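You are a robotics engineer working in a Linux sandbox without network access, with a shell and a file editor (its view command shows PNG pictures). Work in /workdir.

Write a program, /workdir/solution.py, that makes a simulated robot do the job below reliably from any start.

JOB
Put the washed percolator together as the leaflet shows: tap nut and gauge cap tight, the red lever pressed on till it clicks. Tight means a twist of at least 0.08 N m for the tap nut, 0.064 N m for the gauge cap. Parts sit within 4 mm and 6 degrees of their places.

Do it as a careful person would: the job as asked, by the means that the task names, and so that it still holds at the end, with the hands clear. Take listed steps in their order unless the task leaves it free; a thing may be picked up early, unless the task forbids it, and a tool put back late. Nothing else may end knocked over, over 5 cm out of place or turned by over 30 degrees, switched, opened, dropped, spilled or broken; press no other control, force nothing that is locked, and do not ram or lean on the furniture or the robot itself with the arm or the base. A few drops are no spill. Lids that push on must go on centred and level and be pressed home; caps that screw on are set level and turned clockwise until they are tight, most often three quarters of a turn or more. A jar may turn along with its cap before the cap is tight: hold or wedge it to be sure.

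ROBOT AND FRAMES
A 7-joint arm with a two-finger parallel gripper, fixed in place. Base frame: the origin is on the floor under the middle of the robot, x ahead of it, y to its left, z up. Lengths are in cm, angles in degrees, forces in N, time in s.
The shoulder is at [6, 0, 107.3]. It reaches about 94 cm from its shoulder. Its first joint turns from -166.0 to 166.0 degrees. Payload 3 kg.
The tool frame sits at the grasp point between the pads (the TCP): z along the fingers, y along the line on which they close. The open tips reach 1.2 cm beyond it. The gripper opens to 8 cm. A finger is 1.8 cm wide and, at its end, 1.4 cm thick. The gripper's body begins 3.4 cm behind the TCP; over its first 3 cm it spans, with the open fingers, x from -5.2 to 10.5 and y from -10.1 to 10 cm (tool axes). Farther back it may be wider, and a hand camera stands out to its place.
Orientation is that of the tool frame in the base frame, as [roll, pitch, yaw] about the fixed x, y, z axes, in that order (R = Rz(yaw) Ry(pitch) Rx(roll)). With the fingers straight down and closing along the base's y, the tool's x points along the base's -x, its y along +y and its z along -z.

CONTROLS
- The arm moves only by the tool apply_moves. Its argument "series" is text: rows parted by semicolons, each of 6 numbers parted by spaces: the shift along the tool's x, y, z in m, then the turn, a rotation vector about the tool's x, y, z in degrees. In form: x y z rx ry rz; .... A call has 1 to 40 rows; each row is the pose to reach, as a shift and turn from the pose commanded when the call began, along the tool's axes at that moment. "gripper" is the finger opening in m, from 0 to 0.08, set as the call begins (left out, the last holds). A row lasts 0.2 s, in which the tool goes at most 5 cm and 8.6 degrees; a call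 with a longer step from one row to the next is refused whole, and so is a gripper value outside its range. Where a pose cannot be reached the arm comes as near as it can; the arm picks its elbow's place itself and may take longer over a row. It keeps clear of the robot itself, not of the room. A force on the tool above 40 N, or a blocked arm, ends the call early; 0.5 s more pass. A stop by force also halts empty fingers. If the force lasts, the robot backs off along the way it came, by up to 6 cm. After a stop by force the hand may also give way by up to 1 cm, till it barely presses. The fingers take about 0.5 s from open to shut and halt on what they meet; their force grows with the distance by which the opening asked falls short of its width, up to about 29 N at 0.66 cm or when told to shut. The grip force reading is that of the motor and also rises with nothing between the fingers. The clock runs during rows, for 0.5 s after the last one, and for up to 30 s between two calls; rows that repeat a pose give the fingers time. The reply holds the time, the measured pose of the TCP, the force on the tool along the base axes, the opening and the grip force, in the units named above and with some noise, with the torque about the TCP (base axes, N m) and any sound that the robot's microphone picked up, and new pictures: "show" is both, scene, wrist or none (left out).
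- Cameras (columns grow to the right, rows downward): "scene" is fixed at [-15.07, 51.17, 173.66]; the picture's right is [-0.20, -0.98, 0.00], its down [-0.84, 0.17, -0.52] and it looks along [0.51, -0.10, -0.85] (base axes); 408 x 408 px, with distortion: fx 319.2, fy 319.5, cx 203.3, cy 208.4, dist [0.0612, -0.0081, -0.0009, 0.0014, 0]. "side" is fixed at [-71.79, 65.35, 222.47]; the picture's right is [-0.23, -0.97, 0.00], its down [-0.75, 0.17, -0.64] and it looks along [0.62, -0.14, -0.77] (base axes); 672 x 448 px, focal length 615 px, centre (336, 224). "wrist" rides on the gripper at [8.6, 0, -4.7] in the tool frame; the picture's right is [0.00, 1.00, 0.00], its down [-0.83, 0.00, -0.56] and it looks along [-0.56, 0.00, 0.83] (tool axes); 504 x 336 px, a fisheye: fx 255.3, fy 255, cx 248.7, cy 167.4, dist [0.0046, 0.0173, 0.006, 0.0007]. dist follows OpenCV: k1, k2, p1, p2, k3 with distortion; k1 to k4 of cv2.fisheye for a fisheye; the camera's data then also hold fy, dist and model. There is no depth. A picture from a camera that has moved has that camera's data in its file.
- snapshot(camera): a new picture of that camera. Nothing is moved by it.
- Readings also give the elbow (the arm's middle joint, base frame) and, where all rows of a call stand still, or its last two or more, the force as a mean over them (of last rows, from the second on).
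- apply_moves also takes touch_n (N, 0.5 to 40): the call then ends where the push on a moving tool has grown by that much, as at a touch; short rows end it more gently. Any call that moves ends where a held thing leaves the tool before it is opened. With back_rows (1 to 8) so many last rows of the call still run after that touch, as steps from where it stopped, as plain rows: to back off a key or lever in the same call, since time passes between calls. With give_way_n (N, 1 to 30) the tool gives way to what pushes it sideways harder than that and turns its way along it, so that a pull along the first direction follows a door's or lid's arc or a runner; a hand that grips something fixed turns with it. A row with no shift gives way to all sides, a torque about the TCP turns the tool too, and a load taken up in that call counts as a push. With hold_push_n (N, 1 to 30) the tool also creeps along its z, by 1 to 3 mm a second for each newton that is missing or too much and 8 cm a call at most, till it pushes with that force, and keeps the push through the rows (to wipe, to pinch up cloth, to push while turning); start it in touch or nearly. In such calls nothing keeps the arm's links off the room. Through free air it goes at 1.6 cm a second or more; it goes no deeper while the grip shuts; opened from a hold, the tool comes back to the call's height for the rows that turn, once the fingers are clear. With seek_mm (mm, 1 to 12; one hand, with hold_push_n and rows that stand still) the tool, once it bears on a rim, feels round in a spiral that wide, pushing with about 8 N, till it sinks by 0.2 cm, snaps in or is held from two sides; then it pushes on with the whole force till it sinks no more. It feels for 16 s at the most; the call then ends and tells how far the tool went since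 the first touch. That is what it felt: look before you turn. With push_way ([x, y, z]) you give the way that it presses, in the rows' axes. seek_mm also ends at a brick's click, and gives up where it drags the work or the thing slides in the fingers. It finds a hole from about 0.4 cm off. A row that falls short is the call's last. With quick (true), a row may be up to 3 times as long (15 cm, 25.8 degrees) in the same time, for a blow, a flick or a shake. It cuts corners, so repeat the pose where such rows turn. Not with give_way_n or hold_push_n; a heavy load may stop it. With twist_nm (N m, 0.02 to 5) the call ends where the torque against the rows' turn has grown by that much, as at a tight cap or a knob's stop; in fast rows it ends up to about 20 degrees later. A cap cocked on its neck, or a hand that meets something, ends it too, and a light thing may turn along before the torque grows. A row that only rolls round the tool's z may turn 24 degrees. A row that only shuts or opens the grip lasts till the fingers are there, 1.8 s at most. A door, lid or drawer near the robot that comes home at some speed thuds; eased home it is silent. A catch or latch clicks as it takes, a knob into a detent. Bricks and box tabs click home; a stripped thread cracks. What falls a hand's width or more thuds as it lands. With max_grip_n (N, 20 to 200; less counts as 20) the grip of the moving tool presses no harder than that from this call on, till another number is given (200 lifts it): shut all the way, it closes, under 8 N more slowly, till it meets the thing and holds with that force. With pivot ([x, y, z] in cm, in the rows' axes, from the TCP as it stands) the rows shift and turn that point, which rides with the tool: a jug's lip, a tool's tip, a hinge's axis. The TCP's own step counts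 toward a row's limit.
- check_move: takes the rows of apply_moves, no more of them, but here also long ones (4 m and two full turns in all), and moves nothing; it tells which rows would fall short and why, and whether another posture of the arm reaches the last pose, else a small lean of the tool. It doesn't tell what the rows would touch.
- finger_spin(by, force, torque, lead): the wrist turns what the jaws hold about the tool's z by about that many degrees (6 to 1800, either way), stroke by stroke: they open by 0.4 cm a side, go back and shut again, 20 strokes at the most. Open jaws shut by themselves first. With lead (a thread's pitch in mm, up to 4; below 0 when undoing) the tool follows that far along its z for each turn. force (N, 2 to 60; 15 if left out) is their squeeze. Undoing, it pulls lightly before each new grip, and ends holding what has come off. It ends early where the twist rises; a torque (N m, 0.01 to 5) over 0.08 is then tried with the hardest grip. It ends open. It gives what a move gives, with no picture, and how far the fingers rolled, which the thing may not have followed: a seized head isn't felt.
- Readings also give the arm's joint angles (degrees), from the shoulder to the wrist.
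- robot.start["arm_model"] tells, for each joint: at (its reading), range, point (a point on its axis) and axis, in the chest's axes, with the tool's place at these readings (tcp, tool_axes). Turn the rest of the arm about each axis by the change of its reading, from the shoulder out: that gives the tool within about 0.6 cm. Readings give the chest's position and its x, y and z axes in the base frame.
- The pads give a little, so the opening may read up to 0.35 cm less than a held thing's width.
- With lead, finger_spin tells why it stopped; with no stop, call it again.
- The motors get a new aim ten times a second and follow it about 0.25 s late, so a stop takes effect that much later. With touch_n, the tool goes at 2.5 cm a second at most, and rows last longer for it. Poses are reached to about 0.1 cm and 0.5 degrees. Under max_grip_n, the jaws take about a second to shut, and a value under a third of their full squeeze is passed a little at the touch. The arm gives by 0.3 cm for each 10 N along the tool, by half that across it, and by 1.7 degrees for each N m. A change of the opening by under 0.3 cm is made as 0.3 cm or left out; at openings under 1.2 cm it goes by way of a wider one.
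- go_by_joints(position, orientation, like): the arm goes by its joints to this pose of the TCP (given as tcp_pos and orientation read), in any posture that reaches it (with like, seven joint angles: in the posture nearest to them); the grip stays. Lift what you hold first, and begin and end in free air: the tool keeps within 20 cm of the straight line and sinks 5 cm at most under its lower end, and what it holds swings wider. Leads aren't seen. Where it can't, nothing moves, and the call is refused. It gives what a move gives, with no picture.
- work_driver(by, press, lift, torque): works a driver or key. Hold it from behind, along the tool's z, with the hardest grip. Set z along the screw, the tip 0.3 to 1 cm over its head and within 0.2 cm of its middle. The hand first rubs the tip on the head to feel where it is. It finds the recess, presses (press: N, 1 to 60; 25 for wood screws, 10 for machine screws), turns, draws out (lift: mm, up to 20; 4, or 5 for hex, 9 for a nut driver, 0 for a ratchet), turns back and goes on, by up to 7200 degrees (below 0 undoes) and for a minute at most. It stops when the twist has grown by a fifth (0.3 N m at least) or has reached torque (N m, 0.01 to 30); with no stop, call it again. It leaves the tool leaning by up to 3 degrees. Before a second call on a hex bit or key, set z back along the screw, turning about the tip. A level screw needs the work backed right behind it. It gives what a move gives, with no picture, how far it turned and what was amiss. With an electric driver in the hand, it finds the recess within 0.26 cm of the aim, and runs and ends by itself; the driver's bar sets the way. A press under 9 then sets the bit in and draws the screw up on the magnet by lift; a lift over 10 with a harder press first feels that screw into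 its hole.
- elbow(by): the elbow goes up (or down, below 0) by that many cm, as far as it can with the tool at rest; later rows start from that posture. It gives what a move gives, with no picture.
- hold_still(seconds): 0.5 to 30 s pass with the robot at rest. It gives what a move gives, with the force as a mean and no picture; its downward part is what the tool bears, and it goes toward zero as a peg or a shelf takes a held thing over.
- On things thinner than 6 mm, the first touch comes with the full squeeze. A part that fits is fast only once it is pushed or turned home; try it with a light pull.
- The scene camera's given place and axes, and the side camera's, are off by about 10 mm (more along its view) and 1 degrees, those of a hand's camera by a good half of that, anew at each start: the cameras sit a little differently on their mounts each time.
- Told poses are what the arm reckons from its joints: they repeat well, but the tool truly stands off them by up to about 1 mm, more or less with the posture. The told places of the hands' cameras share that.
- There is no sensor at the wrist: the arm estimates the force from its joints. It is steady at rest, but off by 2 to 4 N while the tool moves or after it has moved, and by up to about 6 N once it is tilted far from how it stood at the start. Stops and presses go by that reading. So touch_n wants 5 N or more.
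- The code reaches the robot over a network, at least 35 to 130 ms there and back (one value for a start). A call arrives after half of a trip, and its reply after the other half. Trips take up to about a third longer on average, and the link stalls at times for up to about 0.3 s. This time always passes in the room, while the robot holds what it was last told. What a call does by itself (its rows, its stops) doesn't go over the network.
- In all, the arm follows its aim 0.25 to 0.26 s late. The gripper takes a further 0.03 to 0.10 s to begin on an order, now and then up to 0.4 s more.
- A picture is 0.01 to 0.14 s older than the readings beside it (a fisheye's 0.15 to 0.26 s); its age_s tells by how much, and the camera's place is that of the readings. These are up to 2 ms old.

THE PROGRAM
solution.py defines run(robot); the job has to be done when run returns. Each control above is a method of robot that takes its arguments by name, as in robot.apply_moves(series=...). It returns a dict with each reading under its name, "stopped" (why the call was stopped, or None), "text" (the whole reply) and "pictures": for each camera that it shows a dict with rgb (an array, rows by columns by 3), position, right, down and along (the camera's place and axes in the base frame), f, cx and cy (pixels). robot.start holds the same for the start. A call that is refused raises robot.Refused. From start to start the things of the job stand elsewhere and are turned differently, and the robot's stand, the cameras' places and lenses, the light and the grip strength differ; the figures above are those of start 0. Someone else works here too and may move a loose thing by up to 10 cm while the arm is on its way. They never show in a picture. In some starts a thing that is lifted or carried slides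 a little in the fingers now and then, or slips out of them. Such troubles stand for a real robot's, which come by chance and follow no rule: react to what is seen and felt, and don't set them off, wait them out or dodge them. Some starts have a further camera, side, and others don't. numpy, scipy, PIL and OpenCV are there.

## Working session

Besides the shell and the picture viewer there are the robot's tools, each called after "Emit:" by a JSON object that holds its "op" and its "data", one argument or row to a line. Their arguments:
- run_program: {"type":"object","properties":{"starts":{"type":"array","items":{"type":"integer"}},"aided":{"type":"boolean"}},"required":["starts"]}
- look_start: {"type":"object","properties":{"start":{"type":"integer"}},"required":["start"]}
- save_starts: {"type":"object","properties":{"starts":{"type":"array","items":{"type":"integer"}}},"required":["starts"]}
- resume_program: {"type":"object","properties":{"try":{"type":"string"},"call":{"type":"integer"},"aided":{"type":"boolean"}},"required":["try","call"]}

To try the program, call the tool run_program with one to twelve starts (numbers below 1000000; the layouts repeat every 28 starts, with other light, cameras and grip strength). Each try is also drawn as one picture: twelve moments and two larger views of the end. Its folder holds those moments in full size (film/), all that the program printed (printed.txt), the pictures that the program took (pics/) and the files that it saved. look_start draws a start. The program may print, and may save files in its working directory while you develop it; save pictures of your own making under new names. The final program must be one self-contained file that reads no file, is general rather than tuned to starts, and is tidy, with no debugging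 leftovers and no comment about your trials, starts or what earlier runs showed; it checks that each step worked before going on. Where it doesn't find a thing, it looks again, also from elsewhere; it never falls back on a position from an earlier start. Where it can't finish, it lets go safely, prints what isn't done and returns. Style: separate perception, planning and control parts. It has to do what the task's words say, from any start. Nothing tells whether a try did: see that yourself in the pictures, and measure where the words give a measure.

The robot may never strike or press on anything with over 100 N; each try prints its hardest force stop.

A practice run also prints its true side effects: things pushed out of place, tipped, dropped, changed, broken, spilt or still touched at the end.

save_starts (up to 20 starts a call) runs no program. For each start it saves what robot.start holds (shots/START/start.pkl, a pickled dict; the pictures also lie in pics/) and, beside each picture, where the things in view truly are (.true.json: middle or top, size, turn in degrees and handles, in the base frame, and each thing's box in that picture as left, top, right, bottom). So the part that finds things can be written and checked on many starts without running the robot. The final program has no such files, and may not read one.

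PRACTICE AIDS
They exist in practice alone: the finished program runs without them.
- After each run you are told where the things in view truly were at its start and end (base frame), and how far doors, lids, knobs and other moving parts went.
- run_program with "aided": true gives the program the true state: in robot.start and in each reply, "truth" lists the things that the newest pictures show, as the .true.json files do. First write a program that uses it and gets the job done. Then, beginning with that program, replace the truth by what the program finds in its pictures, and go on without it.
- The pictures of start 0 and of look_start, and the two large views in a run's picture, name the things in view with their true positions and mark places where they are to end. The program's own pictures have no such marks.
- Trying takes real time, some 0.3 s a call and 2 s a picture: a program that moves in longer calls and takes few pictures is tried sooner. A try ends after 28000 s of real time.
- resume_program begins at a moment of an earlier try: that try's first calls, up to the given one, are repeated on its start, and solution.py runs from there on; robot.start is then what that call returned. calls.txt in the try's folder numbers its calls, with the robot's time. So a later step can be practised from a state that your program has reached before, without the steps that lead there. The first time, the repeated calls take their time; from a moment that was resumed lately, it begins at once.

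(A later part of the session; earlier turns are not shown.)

```bash
cd /workdir && ls && ls dev src && wc -l src/*.py solution.py && cat dev/build.sh dev/bi.sh dev/inject.py
```

```text
__pycache__
dev
pics
runs
shots
solution.py
src
start0
view
dev:
bi.sh
build.sh
cal.pkl
cam0.py
circ.py
collect.py
data.py
fake.py
h0.npy
inject.py
kin.py
kin0.py
kin1.py
l1.py
l2.py
l3.py
l4.py
l5.py
l6.py
l7.py
lib0.py
mk_collect.py
mont.py
mount.py
old
p1.py
p10.py
p2.py
p3.py
p4.py
p5.py
p6.py
p7.py
p8.py
p9.py
parts.pkl
q1.py
rp.py
summ.py
t1.py
t2.py
t3.py
t4.py
t5.py
tail.py
tf.sh
truth.py
v0.py
w0.py

src:
a_geometry.py
b_shapes.py
c_vision.py
d_planning.py
d_zgrasps.py
e_arm.py
f_eye.py
g_job.py
   132 src/a_geometry.py
   181 src/b_shapes.py
   379 src/c_vision.py
   260 src/d_planning.py
   224 src/d_zgrasps.py
    95 src/e_arm.py
   161 src/f_eye.py
   261 src/g_job.py
  1821 solution.py
  3514 total
#!/bin/bash
cd /workdir; LC_ALL=C; cat $(ls src/*.py | sort) > solution.py
[ "$1" = final ] || cat dev/tail.py >> solution.py
python3 -m py_compile solution.py && wc -l solution.py
#!/bin/bash
cd /workdir; dev/build.sh; echo "INJECT='$1'" >> solution.py; cat dev/inject.py >> solution.py; python3 -m py_compile solution.py


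# ---------------------------------------------------------------- dev: injected drops
import os
_rng=np.random.default_rng(int.from_bytes(os.urandom(4),'little')); _inj={}
_ROWS={PLUNGER:62,NUT:62,LEVER:55,TUBE:60,CAP:62,STEM:70,BASKET:62,PLATE:62,LID:58}
_rows=Arm.rows
def _r(s,poses,**o):
    part=_S['job'].scene.held
    if part and part.name in INJECT and not o:
        left=_inj.setdefault(part,int(_rng.integers(3,_ROWS[part])))
        if 0<=left<len(poses):
            _inj[part]=-1
            if left: _rows(s,poses[:left])
            _w('INJECT',part.name,_pp(s.pose@_S['job'].grip),'#%d'%_S['robot'].n)
            _rows(s,poses[left:left+3],gripper=(s.width+1)/100); _rows(s,[s.pose],gripper=0)
            raise Trouble('injected drop')
        if left>0: _inj[part]=left-len(poses)
    return _rows(s,poses,**o)
Arm.rows=_r
ATTEMPTS=3
_fit=Job.fit
def _f2(s,part):
    try: _fit(s,part)
    except Trouble as e:
        _w('FAILED',part.name,_tr(part))
        if s.scene.held or part in(STEM,): raise
        s.scene.poses.setdefault(part,Pose([0,0,0]))
Job.fit=_f2
```

```bash
cd /workdir && cat src/g_job.py
```

```text
# ======================================================================================
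# Control: the job
# ======================================================================================

TOUCH, PRESS = 8.0, 30.0
TIGHT_TWIST, PITCH = 0.14, 3.0    # N m, and mm for each turn
ATTEMPTS = 7
SEARCH = [np.zeros(3)] + [radius * heading(way) for radius, count in ((0.12, 5), (0.26, 8))
                          for way in np.arange(count) * 360 / count]


class Job:
    """The leaflet's steps."""

    def __init__(self, robot):
        self.robot, self.arm, self.scene = robot, Arm(robot), Scene()
        self.eye = Eye(robot, self.arm, self.scene)
        self.grip = None      # the held part's pose in the hand's frame
        self.source = None    # the way to set it back where it was taken
        self.brought = None   # the part that was last brought to its seat

    # Taking and setting down

    def hold(self, part, grip):
        self.scene.held, self.grip = part, grip
        self.arm.load = moved_balls(balls(part), grip) if part else NO_LOAD

    def grasp(self, part, pose, take):
        arm, opening = self.arm, take.opening(part.opening)
        space = self.scene.space(without=part)
        self.scene.unlucky.append(take.hand)
        arm.jaws(opening)
        arm.travel(take.stations, space)
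        seen = self.eye.confirm(part, pose)
        before, hand = (station.shifted(seen.p - pose.p) for station in take.stations[:2])
        arm.settle(before)
        if arm.feel(hand, TOUCH) > (0.35 if pose.tilt < 30 else 1.2):
            arm.go(before, step=1.2)
            raise Trouble("the fingers met something on the way to it")
        grip = arm.pose.inverse() @ seen
        arm.jaws(0)
        if min(abs(arm.width + 0.1 - width) for width in (*part.widths, opening - PLAY)) > 0.3:
            arm.jaws(opening)
            arm.go(before, step=1.2)
            raise Trouble("the fingers missed it")
        self.scene.unlucky.pop()
        del self.scene.poses[part]
        self.source = Option(0, [arm.pose.raised(5), arm.pose, before])
        self.hold(part, grip if take.span else centred(grip))

    def pick(self, part, pose, take):
        self.grasp(part, pose, take)
        self.arm.go(self.arm.pose.raised(5), step=1.2)
        self.check_hold()

    def check_hold(self):
        """Notes how the held part now sits in the fingers; returns the view past it."""
        part, view = self.scene.held, self.eye.view()
        if self.arm.width < min(part.widths) / 2:
            raise Trouble("it slipped out of the fingers")
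        self.hold(part, sight_held(part, view, self.grip).pose)
        return view.past(part.shape.moved(view.hand @ self.grip))

    def let_go(self):
        self.scene.poses[self.scene.held] = self.arm.pose @ self.grip
        self.hold(None, None)
        self.arm.jaws(self.arm.width + PLAY)

    def set_down(self, put):
        self.arm.travel(put.stations, self.scene.space())
        self.arm.feel(put.hand.raised(0.05), TOUCH)
        self.let_go()
        self.arm.go(put.stations[2], step=1.2)

    def rearrange(self, part, pose, choosy):
        """Brings a part that can't be fitted as it is nearer to standing upright on the blue tray."""
        scene = self.scene
        views, centre, _ = self.eye.overview(LEFT)
        spots = tray_spots(views, at_height(centre, scene.table + TRAY_FLOOR), min(3.0, part.radius + 2))
        space, near = scene.space(without=part), self.arm.q

        def plan(holds, limit, lay=False):
            return plan_transfer(part, pose, holds, lambda grip: layings(part, pose, grip, spots, space, near)
                                 if lay else standings(part, grip, spots), space, near, limit)

        if pose.tilt < 30:
            found = plan(standing_holds(part, pose, 45, False), 24)
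        else:
            flat = abs(part.lowest(pose) - scene.table - TRAY_FLOOR) < 0.3 and pose.tilt > 84
            found = (flat and plan(end_holds(part, pose), 5.5 if choosy else 24)
                     or plan(waist_holds(part, pose), 24, lay=True) or plan(end_holds(part, pose), 24))
        if not found:
            raise Trouble("there is no way to take it")
        self.pick(part, pose, found[0])
        self.set_down(found[1])

    def take_to_fit(self, part, pose):
        """Takes a part so that it can be fitted; tells whether there was a way to."""
        if pose.tilt < 30:
            holds = standing_holds(part, pose, part.max_lean, True)
        else:
            holds = end_holds(part, pose) if part.max_lean > 40 else []
        plan = plan_transfer(part, pose, holds, lambda grip: seatings(self.scene, part, grip),
                             self.scene.space(without=part), self.arm.q)
        if plan:
            self.pick(part, pose, plan[0])
        return bool(plan)

    def fetch(self, part):
        for count in range(5):
            pose = self.eye.locate(part)
            if self.take_to_fit(part, pose):
                return
            self.rearrange(part, pose, choosy=count == 0)
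        raise Trouble("it would not stand")

    # Fitting

    def aim(self, part):
        """Carries the held part over its seat; returns the hand's pose that sets it there."""
        scene, arm = self.scene, self.arm
        space = scene.space()
        put = cheapest(seatings(scene, part, self.grip), space, part.opening, arm.q)
        if not put:
            raise Trouble("there is no way to its seat")
        foot = (put.hand @ self.grip).p
        arm.travel(put.stations, space)
        view = self.check_hold()
        if part.site.any():
            foot = foot + seat_shift(scene.assembly().around(foot, 3), view)
        return placing(self.grip, foot, facing_of(put.hand))

    def insert(self, part, goal):
        """Lowers the held part to the goal, trying round about wherever it is held up."""
        arm, height = self.arm, part.heights[0] - part.heights[1] + 0.5
        arm.go(goal.raised(height))
        tries = iter(SEARCH)
        while (offset := next(tries, None)) is not None:
            arm.settle(goal.shifted(offset).raised(height))
            left = arm.feel(goal.shifted(offset), TOUCH, slow=1.2)
            if left < 0.5:
                return
            if left < height - 1.5:
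                goal, tries = goal.shifted(offset), iter(SEARCH[1:])
            height = left + 0.4
            arm.go(arm.pose.raised(0.5))
        raise Trouble("it does not go on")

    def bring(self, part):
        """Ends with the part in the fingers and on its seat."""
        scene = self.scene
        if not scene.held:
            pose = self.eye.on_seat(part) if part is self.brought else None
            if pose and part in (NUT, LEVER, CAP):
                take = cheapest(retakes(scene, part, pose), scene.space(without=part), part.opening, self.arm.q)
                if not take:
                    raise Trouble("there is no way to take it again")
                return self.grasp(part, pose, take)
            if not (pose and self.take_to_fit(part, pose)):
                self.fetch(part)
        self.brought, self.arm.clicks = part, 0
        self.insert(part, self.aim(part))

    def screw(self, part, stroke):
        """Turns the held part clockwise until the twist has risen twice in a row."""
        arm, tight = self.arm, 0
        if "changed" not in arm.stopped:
            arm.feel(arm.pose.raised(-0.8), TOUCH, slow=1)
        start, self.scene.poses[part] = arm.pose, arm.pose @ self.grip
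        thread = np.clip((start @ self.grip).p[2] - self.scene.seat(part, part.heights[2])[2], 0, 0.6)
        self.hold(None, None)
        for turned_by in np.arange(stroke, 1300, stroke):
            arm.note(self.robot.finger_spin(by=stroke, force=22, torque=TIGHT_TWIST, lead=PITCH))
            if arm.width < part.widths[0]:
                raise Trouble("the fingers lost it")
            tight = tight + 1 if "twist" in arm.stopped else 0
            arm.go(start.raised(-min(thread, turned_by / 360 * PITCH / 10)))
            if tight == 2:
                return
        raise Trouble("it does not get tight")

    def press(self, force):
        """Presses the held part down, and eases off again."""
        self.arm.feel(self.arm.pose.raised(-1.8), force, slow=2)
        self.arm.go(self.arm.pose.raised(0.1))

    def secure(self, part):
        """Makes fast the part that is held on its seat, and leaves it."""
        arm = self.arm
        if part in (NUT, CAP):
            self.screw(part, STROKE if part is NUT else 120)
        else:
            if part in (LEVER, LID):
                self.press(PRESS if part is LEVER else 2 * TOUCH)
            self.let_go()
        if part is LEVER and not arm.clicks:
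            raise Trouble("it did not click")
        arm.go(arm.pose.raised(4), step=1.2)

    def check(self, part):
        pose = self.eye.on_seat(part)
        if not pose:
            raise Trouble("it is not on its seat")
        off = pose.p - self.scene.seat(part, part.heights[2])
        if norm(off[:2]) > 0.35 or abs(off[2]) > 0.3 or pose.tilt > 4:
            raise Trouble("it does not sit right")

    def recover(self):
        """Notes whether the part is still held, and lifts the hand away."""
        arm, scene = self.arm, self.scene
        if scene.held and arm.width < min(scene.held.widths) / 2:
            scene.last_seen[scene.held] = arm.pose.p
            self.hold(None, None)
        arm.rows(line(arm.pose, above(arm.pose, arm.pose.p[2] + 4), 1.2))

    def fit(self, part):
        """Fits a part; after a mishap it goes on from what it then sees."""
        stuck = 0
        for _ in range(ATTEMPTS):
            try:
                if stuck > 1:
                    self.set_down(self.source)
                    self.brought = None
                    self.eye.survey()
                self.bring(part)
                self.secure(part)
                self.check(part)
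                return self.scene.fitted.append(part)
            except Trouble as trouble:
                print(f"{part.name}: {trouble}")
                self.recover()
                stuck = stuck + 1 if self.scene.held else 0
        raise Trouble(f"the {part.name} could not be fitted")

    def assemble(self):
        self.eye.survey()
        self.eye.take_stock()
        for part in PARTS:
            self.fit(part)

    def give_up(self):
        """Sets down what is held, where it was taken or else right below, and lifts the hand."""
        arm = self.arm
        with suppress(Trouble):
            if self.scene.held:
                self.set_down(self.source)
        with suppress(Trouble):
            if self.scene.held:
                arm.feel(Pose(at_height(arm.pose.p, self.scene.table), arm.pose.R), TOUCH)
                self.let_go()
            self.recover()


def run(robot):
    job = Job(robot)
    try:
        job.assemble()
        print("The percolator is put together.")
    except Trouble as trouble:
        job.give_up()
        print(f"Stopped: {trouble}. Not done:", ", ".join(p.name for p in PARTS if p not in job.scene.fitted))
```

Emit:
{"op": "run_program", "data": {
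  "starts": [2,15,17,18],
  "aided": true
}}

```text
start 2: the program ran to its end; ended at 1777 s after 602 calls; force stops 0; side effects: pc plunger on the floor; picture: runs/022_start2/film.png
truly, at the start (base frame, cm): percolator middle [49.6, 39.4, 86.3], turned -44.0 degrees; tap plunger middle [14.3, 51.5, 76.4], turned 42.0 degrees; sight tube middle [61.7, 14.3, 83.1], turned -41.0 degrees; pump stem middle [87.5, 19.8, 82.4], turned -68.0 degrees; filter basket middle [75.6, 25.9, 77.3], turned -41.0 degrees; spreader plate middle [73.7, 7.3, 75.8], turned -41.0 degrees; percolator lid middle [32.7, 64.6, 77.4], turned -45.0 degrees; tap nut middle [18.8, 55.9, 75.7], turned -45.0 degrees; tap lever middle [13.2, 59.7, 75.8], turned 94.0 degrees; gauge cap middle [29.3, 45.3, 76.3], turned -94.0 degrees
truly, at the end (base frame, cm): percolator middle [49.6, 39.3, 86.3], turned -44.0 degrees; tap plunger middle [24.5, 41.4, 1.0], turned 113.0 degrees; sight tube middle [52.9, 28.9, 91.9], turned -10.0 degrees; pump stem middle [52.5, 42.4, 89.6], turned -97.0 degrees; filter basket middle [52.6, 42.5, 91.7], turned 18.0 degrees; spreader plate middle [65.9, 30.7, 75.8], turned 35.0 degrees; percolator lid middle [52.6, 42.6, 100.4], turned 32.0 degrees; tap nut middle [41.3, 56.2, 76.9], turned 59.0 degrees; tap lever middle [40.5, 29.8, 86.8], turned -44.0 degrees; gauge cap middle [52.9, 28.9, 99.2], turned -107.0 degrees
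tap plunger: injected drop
tap plunger: the tap plunger was not found
tap plunger: the tap plunger was not found
tap nut: injected drop
tap nut: there is no way to take it
tap nut: there is no way to take it
tap lever: injected drop
tap lever: it did not click
tap lever: it did not click
filter basket: injected drop
filter basket: the filter basket was not found
filter basket: the filter basket was not found
spreader plate: the spreader plate is no longer where it was
spreader plate: injected drop
spreader plate: the fingers missed it
percolator lid: injected drop
The percolator is put together.

start 15: the program ran to its end; ended at 1697 s after 735 calls; force stops 0; side effects: none; picture: runs/022_start15/film.png
truly, at the start (base frame, cm): percolator middle [54.7, 44.6, 86.3], turned -43.0 degrees; tap plunger middle [17.1, 66.0, 77.2], turned 151.0 degrees; sight tube middle [67.6, 20.4, 83.1], turned -42.0 degrees; pump stem middle [91.3, 21.5, 82.4], turned -18.0 degrees; filter basket middle [81.8, 31.5, 77.3], turned -42.0 degrees; spreader plate middle [79.5, 13.0, 75.8], turned -42.0 degrees; percolator lid middle [34.4, 67.5, 77.4], turned -43.0 degrees; tap nut middle [22.0, 57.9, 75.7], turned 41.0 degrees; tap lever middle [25.3, 52.0, 75.8], turned -108.0 degrees; gauge cap middle [33.1, 48.9, 76.3], turned -81.0 degrees
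truly, at the end (base frame, cm): percolator middle [54.7, 44.5, 86.3], turned -43.0 degrees; tap plunger middle [45.7, 34.9, 85.8], turned 159.0 degrees; sight tube middle [58.0, 34.1, 91.9], turned -25.0 degrees; pump stem middle [82.9, 30.8, 81.3], turned -40.0 degrees; filter basket middle [82.4, 31.2, 77.3], turned -43.0 degrees; spreader plate middle [79.5, 13.0, 75.8], turned -42.0 degrees; percolator lid middle [34.4, 67.4, 77.4], turned -43.0 degrees; tap nut middle [45.7, 34.9, 86.1], turned 146.0 degrees; tap lever middle [45.7, 34.9, 89.4], turned 137.0 degrees; gauge cap middle [57.6, 34.0, 99.6], turned -91.0 degrees; blue parts tray middle [31.2, 63.9, 74.5], turned -43.0 degrees
tap plunger: injected drop
tap plunger: it does not go on
tap nut: injected drop
tap lever: injected drop
tap lever: a part slipped out of the fingers
gauge cap: injected drop
gauge cap: the gauge cap was not found
gauge cap: the gauge cap was not found
pump stem: injected drop
pump stem: the pump stem was not found
pump stem: the pump stem was not found
Stopped: the pump stem could not be fitted. Not done: gauge cap, pump stem, filter basket, spreader plate, percolator lid

start 17: the program ran to its end; ended at 1396 s after 548 calls; force stops 0; side effects: pc plunger on the floor; picture: runs/022_start17/film.png
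truly, at the start (base frame, cm): percolator middle [43.7, 39.7, 86.3], turned -44.0 degrees; tap plunger middle [3.0, 58.7, 77.3], turned -151.0 degrees; sight tube middle [51.6, 17.7, 83.1], turned -45.0 degrees; pump stem middle [84.5, 24.7, 81.6], turned 166.0 degrees; filter basket middle [66.3, 28.1, 77.3], turned -45.0 degrees; spreader plate middle [63.1, 9.8, 75.8], turned -45.0 degrees; percolator lid middle [23.5, 65.0, 77.4], turned -48.0 degrees; tap nut middle [9.4, 54.3, 75.7], turned -140.0 degrees; tap lever middle [6.8, 60.4, 75.8], turned -116.0 degrees; gauge cap middle [18.2, 47.1, 76.3], turned -48.0 degrees; teal parts tray middle [64.7, 18.7, 75.9], turned -45.0 degrees
truly, at the end (base frame, cm): percolator middle [43.7, 39.1, 86.3], turned -45.0 degrees; tap plunger middle [-3.8, 44.9, 1.0], turned -164.0 degrees; sight tube middle [46.8, 28.7, 91.9], turned -19.0 degrees; pump stem middle [90.0, 31.4, 75.4], turned 131.0 degrees; filter basket middle [66.3, 28.1, 77.3], turned -45.0 degrees; spreader plate middle [63.1, 9.8, 75.8], turned -45.0 degrees; percolator lid middle [23.5, 65.0, 77.4], turned -48.0 degrees; tap nut middle [26.4, 47.7, 75.6], turned -56.0 degrees; tap lever middle [34.4, 29.8, 86.8], turned 135.0 degrees; gauge cap middle [46.8, 28.7, 99.2], turned -104.0 degrees; teal parts tray middle [64.7, 18.7, 75.9], turned -45.0 degrees
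tap plunger: injected drop
tap plunger: the tap plunger was not found
tap plunger: the tap plunger was not found
tap nut: injected drop
tap nut: the tap nut was not found
tap nut: the tap nut was not found
tap lever: injected drop
tap lever: it did not click
tap lever: it did not click
sight tube: injected drop
gauge cap: injected drop
pump stem: there is no free way to the place
pump stem: there is no free way to the place
pump stem: there is no free way to the place
Stopped: the pump stem could not be fitted. Not done: tap plunger, tap nut, tap lever, pump stem, filter basket, spreader plate, percolator lid

start 18: the program ran to its end; ended at 1694 s after 558 calls; force stops 0; side effects: pc lever on the floor; picture: runs/022_start18/film.png
truly, at the start (base frame, cm): percolator middle [51.6, 48.0, 86.3], turned -45.0 degrees; tap plunger middle [14.0, 59.4, 76.4], turned -32.0 degrees; sight tube middle [60.8, 25.5, 83.1], turned -41.0 degrees; pump stem middle [87.5, 29.4, 82.4], turned -41.0 degrees; filter basket middle [74.8, 36.9, 77.3], turned -41.0 degrees; spreader plate middle [72.8, 18.4, 75.8], turned -41.0 degrees; percolator lid middle [31.7, 73.3, 77.4], turned -46.0 degrees; tap nut middle [19.5, 64.7, 75.7], turned -126.0 degrees; tap lever middle [26.5, 46.4, 75.0], turned -40.0 degrees; gauge cap middle [26.9, 55.2, 76.3], turned -46.0 degrees
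truly, at the end (base frame, cm): percolator middle [51.6, 47.9, 86.3], turned -45.0 degrees; tap plunger middle [42.3, 38.6, 85.9], turned -17.0 degrees; sight tube middle [54.6, 37.5, 91.9], turned -27.0 degrees; pump stem middle [54.6, 51.1, 89.6], turned -53.0 degrees; filter basket middle [54.6, 51.1, 91.7], turned 5.0 degrees; spreader plate middle [54.6, 51.0, 95.2], turned -6.0 degrees; percolator lid middle [54.5, 51.1, 100.4], turned 15.0 degrees; tap nut middle [42.3, 38.6, 86.1], turned 9.0 degrees; tap lever middle [13.4, 57.8, 0.9], turned -33.0 degrees; gauge cap middle [54.7, 37.5, 99.2], turned -88.0 degrees
tap nut: injected drop
tap lever: injected drop
tap lever: the tap lever was not found
tap lever: the tap lever was not found
gauge cap: injected drop
pump stem: injected drop
filter basket: injected drop
filter basket: the filter basket was not found
filter basket: the filter basket was not found
spreader plate: injected drop
The percolator is put together.
```

```bash
cd /workdir && cat src/f_eye.py src/e_arm.py
```

```text
# ======================================================================================
# Control: looking
# ======================================================================================

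LIKELY, SURE = 0.45, 0.55


def calibration_poses(pot):
    """Hand poses round the pot, rolled and leant so that the camera's mount shows in the pictures."""
    return [pot @ hand_pose(p, facing, lean) for p, facing, lean in (
        ((7, 0, 37.6), -90, 0), ((7, 0, 37.6), 0, 0), ((7, 0, 37.6), 90, 0), ((15, 0, 31.6), 50, 0),
        ((15, 0, 31.6), -50, 0), ((9.9, -11.2, 32.3), -80, 20), ((4.9, 0, 36), 0, -30))]


class Eye:
    """Takes the hand camera to where it sees things, and keeps the scene up to date."""

    def __init__(self, robot, arm, scene):
        self.robot, self.arm, self.scene = robot, arm, scene
        self.calibration, self.mount = Calibration(), None

    def view(self):
        picture = self.robot.snapshot(camera="wrist")["pictures"]["wrist"]
        view = View(picture, self.arm.pose, self.arm.width, self.calibration)
        self.mount = view.hand.inverse() @ view.camera
        return view

    def views_from(self, hands, space):
        """Views from those of the hand poses that the arm can get to."""
        views = []
        for hand in hands:
            if self.arm.reach([hand], space):
                views.append(self.view())
        return views

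    def survey(self):
        """Finds the pot from high up and calibrates the camera on it."""
        scene, high = self.scene, Space(TABLE_Z + RIM_Z + 4.5)
        self.arm.rows(line(self.arm.pose, above(self.arm.pose, max(high.floor + 12, self.arm.pose.p[2]))))
        for way in (25, -15, 65, 5, 45):
            self.calibration = Calibration()
            views = self.views_from([hand_pose(at_height(SHOULDER + 42 * heading(way), 122), way + 180)], high)
            rough = views and find_pot(views[0], scene.with_parts(POT_FITTINGS))
            if rough:
                views += self.views_from(calibration_poses(rough), Space(rough.p[2] + RIM_Z + 2.5))
                self.calibration, pot, quality = calibrate(views, scene.with_parts(POT), rough)
                if len(views) >= 6 and quality > SURE + 0.05 * (not scene.pot):
                    self.mount = views[0].hand.inverse() @ views[0].told @ self.calibration.correction
                    return scene.move_pot(pot)
        raise Trouble("the percolator was not found")

    def look(self, target, distance, lean=0, turns=(40, -40), bare=False):
        """Views of a target from the robot's side of it, turned by these angles."""
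        space, screen, views = self.scene.space(), self.scene.assembly(), []
        for turn in turns:
            options = viewpoints(self.mount, target, distance, azimuth(SHOULDER - target) + turn, lean, screen)
            option = cheapest(options, space, self.arm.width, self.arm.q, room=1.5)
            views += self.views_from(option.stations if option else [], space)
        return views if bare else [view.past(screen) for view in views]

    def overview(self, side, turns=(35, -35)):
        """Views of the table on one side of the pot, and its middle and reach."""
        middle, reach, distance = SIDES[side]
        centre = self.scene.pot(np.array(middle) + UP)
        return self.look(centre, distance, -15 if side == LEFT else 0, turns), centre, reach

    def take_stock(self):
        """Notes where the parts are, the wide ones first, so that the arm can keep clear of them."""
        for side in (LEFT, RIGHT):
            views, centre, reach = self.overview(side)
            for part in sorted(PARTS, key=lambda part: -part.radius):
                if part.side == side:
                    found = search(part, views, self.scene.open_spots(part, centre, reach, 0.4))
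                    if found and found[0].quality > SURE:
                        self.scene.poses[part] = found[0].pose
        for part in PARTS:
            if part not in self.scene.poses:
                self.locate(part)
        tube = self.scene.poses[TUBE]
        if tube.tilt < 10:
            self.scene.fixtures.append((*tube.p[:2], 0, HOLDER_RADIUS, tube.p[2] + HOLDER_HEIGHT))

    def guesses(self, part):
        """Where a loose part may be: where it was, else wherever new views suggest."""
        scene = self.scene
        if part in scene.poses:
            scene.last_seen[part] = scene.poses[part].p
            yield scene.poses[part]
            del scene.poses[part]
        for turns, side in product(((35, -35), (0, 90, -90)), (None, part.side, FRONT, -part.side)):
            if side is not None:
                views, centre, reach = self.overview(side, turns)
            elif part in scene.last_seen:
                centre, reach = at_height(scene.last_seen[part], scene.table + 1), 16
                views = self.look(centre, part.distance + 12, turns=turns)
            else:
                continue
            found = search(part, views, self.scene.open_spots(part, centre, reach, 0.4))
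            while found and found[0].quality > LIKELY:
                best = found[0].pose
                self.scene.poses[part] = best
                yield best
                del self.scene.poses[part]
                found = [s for s in found if level_distance(s.pose(part.middle), best(part.middle)) > 2]

    def locate(self, part):
        """The pose of a loose part, from close by."""
        for guess in self.guesses(part):
            middle = guess(part.middle)
            views = self.look(middle, part.distance)
            if len(views) < 2:
                views += self.look(middle, part.distance, turns=(0, 90, -90))
            found = search(part, views, grid(at_height(middle, self.scene.table), 1.6, 0.2, (0, TRAY_FLOOR)))
            if found and found[0].quality > SURE:
                pose = found[0].pose
                if part is CAP and pose.tilt > 45:
                    pose = self.open_end_down(part, pose)
                self.scene.poses[part] = pose = squared(part, pose)
                return pose
        raise Trouble(f"the {part.name} was not found")

    def open_end_down(self, part, pose):
        """The pose of a lying part whose ends look alike from above, with its foot at the open one."""
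        hollow = []
        for z, way in ((0, -pose.axis), (part.length, pose.axis)):
            end = pose(z * UP)
            views = self.look(end, part.distance, 20, [azimuth(way) - azimuth(SHOULDER - end)])
            hollow.append(hollowness(part, pose, z, views[0]) if views else 0.15)
        return pose if hollow[0] > hollow[1] else pose @ Pose(part.length * UP, spin(1, 180))

    def confirm(self, part, pose):
        """The part's pose as the camera sees it from here, just before it is taken."""
        view = self.view().past(self.scene.assembly())
        seen = refine(part.shape, pose, [view], (0.15, 0.15, 0.02, 0.01, 0.01, 0.01), Pose(pose.p))
        if agreement(part.shape, seen, [view], part.tint, 0.25) < LIKELY - 0.1:
            raise Trouble(f"the {part.name} is no longer where it was")
        return seen

    def on_seat(self, part):
        """The pose of a part that was let go on its seat, or None if it isn't there."""
        scene, (entry, _, home) = self.scene, part.heights
        for again in (False, True):
            seat = Pose(scene.seat(part, home), scene.pot.R)
            views = self.look(seat(part.length * UP), part.distance, bare=True)
            if not views:
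                raise Trouble("there is no view of its seat")
            pot = follow_pot(scene.pot, [view.past(part.shape.moved(seat)) for view in views])
            scene.move_pot(pot or scene.pot)
            seat, screen = Pose(scene.seat(part, home), seat.R), scene.assembly()
            found = search_seat(part, [view.past(screen) for view in views], seat, min(entry - home + 1, 9))
            if found.quality > LIKELY:
                scene.poses[part] = found.pose
                return found.pose
            if pot or again:
                break
            self.survey()
        scene.poses.pop(part, None)
        scene.last_seen.setdefault(part, seat.p)
        return None


# ======================================================================================
# Control: the arm
# ======================================================================================


class Arm:
    """Moves the hand and keeps its latest readings."""

    def __init__(self, robot):
        self.robot, self.load, self.clicks = robot, NO_LOAD, 0
        self.note(robot.start)

    def note(self, reply):
        turn = Rotation.from_euler("xyz", reply["orientation"], degrees=True)
        self.pose = Pose(reply["tcp_pos"], turn.as_matrix())
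        self.q = np.array(reply["joint angles"], float)
        self.width = reply["grip_width"]
        self.stopped = reply["stopped"] or ""
        self.clicks += "snap" in reply["text"]

    def rows(self, poses, **options):
        """Runs rows through the poses; tells whether all of them ran without a stop."""
        base = self.pose
        while poses:
            batch, poses = poses[:40], poses[40:]
            steps = [base.inverse() @ pose for pose in batch]
            series = "; ".join(" ".join(f"{x:.5f}" for x in (*s.p / 100, *to_rotvec(s.R)))
                               for s in steps)
            self.note(self.robot.apply_moves(series=series, **options))
            base = batch[-1]
            if "left the tool" in self.stopped:
                raise Trouble("a part slipped out of the fingers")
            if self.stopped or norm(self.pose.p - base.p) > 2.5:
                return False
        return True

    def run(self, *legs, **options):
        """Goes along the legs through free air, resting for a row after each."""
        if not self.rows([pose for leg in legs for pose in leg + leg[-1:]], **options):
            raise Trouble(f"a move ended early ({self.stopped or 'out of reach'})")

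    def go(self, goal, step=3.0, **options):
        self.run(line(self.pose, goal, step), **options)

    def settle(self, goal):
        """Takes out what the arm is still off a pose close by."""
        for _ in range(3):
            off = self.pose.inverse() @ goal
            if norm(off.p) < 0.04 and norm(to_rotvec(off.R)) < 0.3:
                return
            self.run(line(self.pose, goal))

    def feel(self, goal, force, slow=0.0):
        """Goes to a goal, the first `slow` cm very gently, until a touch; tells how far it is off."""
        length = norm(goal.p - self.pose.p)
        bend = Pose(self.pose.p + min(1, slow / (length + 1e-6)) * (goal.p - self.pose.p), goal.R)
        self.rows(line(self.pose, bend, 0.2) + line(bend, goal, 0.45), touch_n=force)
        return norm(goal.p - self.pose.p)

    def jaws(self, opening):
        self.rows([self.pose], gripper=float(np.clip(opening, 0, 8)) / 100)

    def take(self, routes):
        """Goes along the first of the routes that the robot doesn't refuse; tells if there was one."""
        for route in routes:
            self.run(*route.legs)
            if route.by_joints:
                pose, posture = route.by_joints
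                angles = Rotation.from_matrix(pose.R).as_euler("xyz", degrees=True)
                try:
                    self.note(self.robot.go_by_joints(position=pose.p.tolist(), orientation=angles.tolist(),
                                                      like=posture.tolist()))
                except self.robot.Refused:
                    return False
                if self.stopped:
                    raise Trouble(f"a move by the joints ended early ({self.stopped})")
                self.go(route.goal)
            return True
        return False

    def reach(self, stations, space):
        """Goes to the first station, in a posture from which the others can be passed, if it can."""
        if not np.isfinite(best_posture(stations, space)[1]):
            return False
        for _ in range(3):
            if self.take(routes(self.q, self.pose, stations, space, self.width, self.load)):
                return True
            self.take(ways_out(self.q, self.pose, space, self.width, self.load))
        return False

    def travel(self, stations, space):
        if not self.reach(stations, space):
            raise Trouble("there is no free way to the place")
```

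```bash
cd /workdir && cat dev/tf.sh; dev/tf.sh runs/022_start17 'fit gauge' 'zzzz' | cut -c1-220 | tail -70
```

```text
#!/bin/bash
# tf.sh folder [from-pattern] [to-pattern]
awk -v a="${2:-fit}" -v b="${3:-ZZZ}" '$0~a{p=1} p&&$0~b{exit} p' $1/trace.txt | grep -v 'finger by=.*w[0-9.]* *$' | grep -v '> aim\|> insert\|> pick\|= confirm' | sed 's/apply_ //; s/ force=.* lead=3//; s/the twist at the wrist rose to the torque asked for/TWIST/; s/touch_n/t/; s/gripper/g/; s/^ *//' | cut -c1-150
> fit gauge cap #449
MOVED gauge cap [18.2, 47.1, 76.3] [13.9, 52.2, 76.4] #451
MOVED gauge cap [13.9, 52.2, 76.4] [13.0, 53.2, 76.3] #453
= search gauge cap 2v q0.15 [16.62 -20.40 0.90] t80.9 y-99 truth [15.7 -31.5] z0.8 t0
= search gauge cap 2v q0.85 [15.69 -31.57 0.87] t0.6 y134 truth [15.7 -31.5] z0.8 t0
= search gauge cap 2v q0.81 [15.74 -31.57 0.87] t0.3 y134 truth [15.7 -31.5] z0.8 t0
= plan_transfer 0.4 [15.73 -31.58 3.47] t180.0 y-167 0.4 [9.55 9.55 26.80] t180.0 y-167
#462 1125s g=0.042 [15.48 -31.35 8.59] F [0 -1 -0] w4.25 
#468 1134s t=8 [15.76 -31.59 3.53] F [1 -0 1] w4.25 
#469 1135s g=0 [15.73 -31.59 3.55] F [0 0 1] w2.93 
= sight_held q0.85 [-0.03 0.05 2.64] lean -0.3 side -0.1 was [-0.03 0.00 2.65] lean -0.3 side 0.0 dz-0.03 t0/0
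INJECT gauge cap [15.68 -31.56 29.12] t0.1 y119 #472
#473 1141s g=0.0393 [15.66 -31.63 31.88] F [0 -1 -2] w3.91  heard: thud
#474 1142s g=0 [15.66 -31.64 31.88] F [0 -1 -2] w0.00 
!! aim injected drop
!! bring injected drop
> recover  #474
#477 1149s go_by_ [9.19 9.60 35.84] F [0 -0 0] w0.00 
= follow_pot [0.02 0.01 -0.00] t0.0 y-0
= search_seat gauge cap 2v q0.30 [9.75 9.07 27.17] t0.3 y0 truth [15.7 -31.5] z0.8 t0
= search gauge cap 2v q0.84 [15.77 -31.51 0.83] t0.6 y134 truth [15.7 -31.5] z0.8 t0
= search gauge cap 2v q0.86 [15.80 -31.54 0.86] t0.2 y134 truth [15.7 -31.5] z0.8 t0
= plan_transfer 0.3 [15.79 -31.55 3.46] t180.0 y-170 0.4 [9.55 9.55 26.80] t180.0 y-170
#490 1175s g=0.042 [15.49 -31.27 8.47] F [0 -1 1] w4.22 
#496 1184s t=8 [15.76 -31.57 3.41] F [0 -0 2] w4.22 
#497 1185s g=0 [15.78 -31.55 3.41] F [0 -1 1] w2.93 
= sight_held q0.80 [-0.02 0.03 2.47] lean -0.2 side -0.0 was [-0.01 0.00 2.54] lean -0.2 side 0.0 dz-0.01 t0/0
= sight_held q0.87 [-0.02 0.03 2.70] lean -0.2 side -0.0 was [-0.02 0.03 2.47] lean -0.2 side -0.0 dz-0.01 t0/0
= seat_shift [0.05 -0.00 0.00]
#506 1201s t=8 [9.51 9.58 26.97] F [0 0 1] w2.88 
> screw gauge cap #506
#507 1202s t=8 [9.51 9.56 26.97] F [-1 -2 3] w2.88 TOUCH
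#520 1317s finger by=120 [9.66 9.84 26.24] F [1 -1 1] w4.54 TWIST fingers rolled: 2.0
#522 1340s finger by=120 [9.69 9.80 26.27] F [1 -1 0] w4.54 TWIST fingers rolled: 2.0
= follow_pot [0.39 0.45 -0.00] t0.0 y-1
= search_seat gauge cap 2v q0.66 [9.52 9.51 23.68] t0.2 y1 truth [9.5 9.6] z23.6 t0
> fit pump stem #528
= search pump stem 2v q0.67 [-14.08 39.18 -0.11] t0.2 y135 truth [-14.1 39.2] z0.0 t0
= plan_transfer 1.1 [-14.13 39.18 14.29] t175.1 y133 0.4 [0.00 -0.00 22.50] t175.0 y180
#533 1364s g=0.022 [-12.52 36.11 19.15] F [1 -1 1] w2.23 
#535 1367s go_by_ [-13.83 38.84 19.09] F [1 1 -1] w2.23 
#539 1372s t=8 [-14.16 39.23 14.37] F [1 -0 0] w2.23 
#540 1373s g=0 [-14.12 39.14 14.26] F [0 0 -1] w0.96 
= sight_held q0.66 [1.10 -0.00 14.32] lean -4.2 side 0.1 was [1.34 0.00 14.41] lean -5.1 side 0.0 dz-0.30 t0/1
!! aim there is no free way to the place
!! bring there is no free way to the place
> recover  #542
!! aim there is no free way to the place
!! bring there is no free way to the place
> recover  #543
> recover  #544
!! fit the pump stem could not be fitted
FAILED pump stem  truth [-14.0 39.1] z5.1 t0
#546 1394s t=8 [-12.45 38.26 15.28] F [1 0 0] w0.96 TOUCH
#547 1395s g=0.0216 [-12.45 38.26 15.26] F [1 0 -0] w2.16 
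> recover  #547
cpu 163
```

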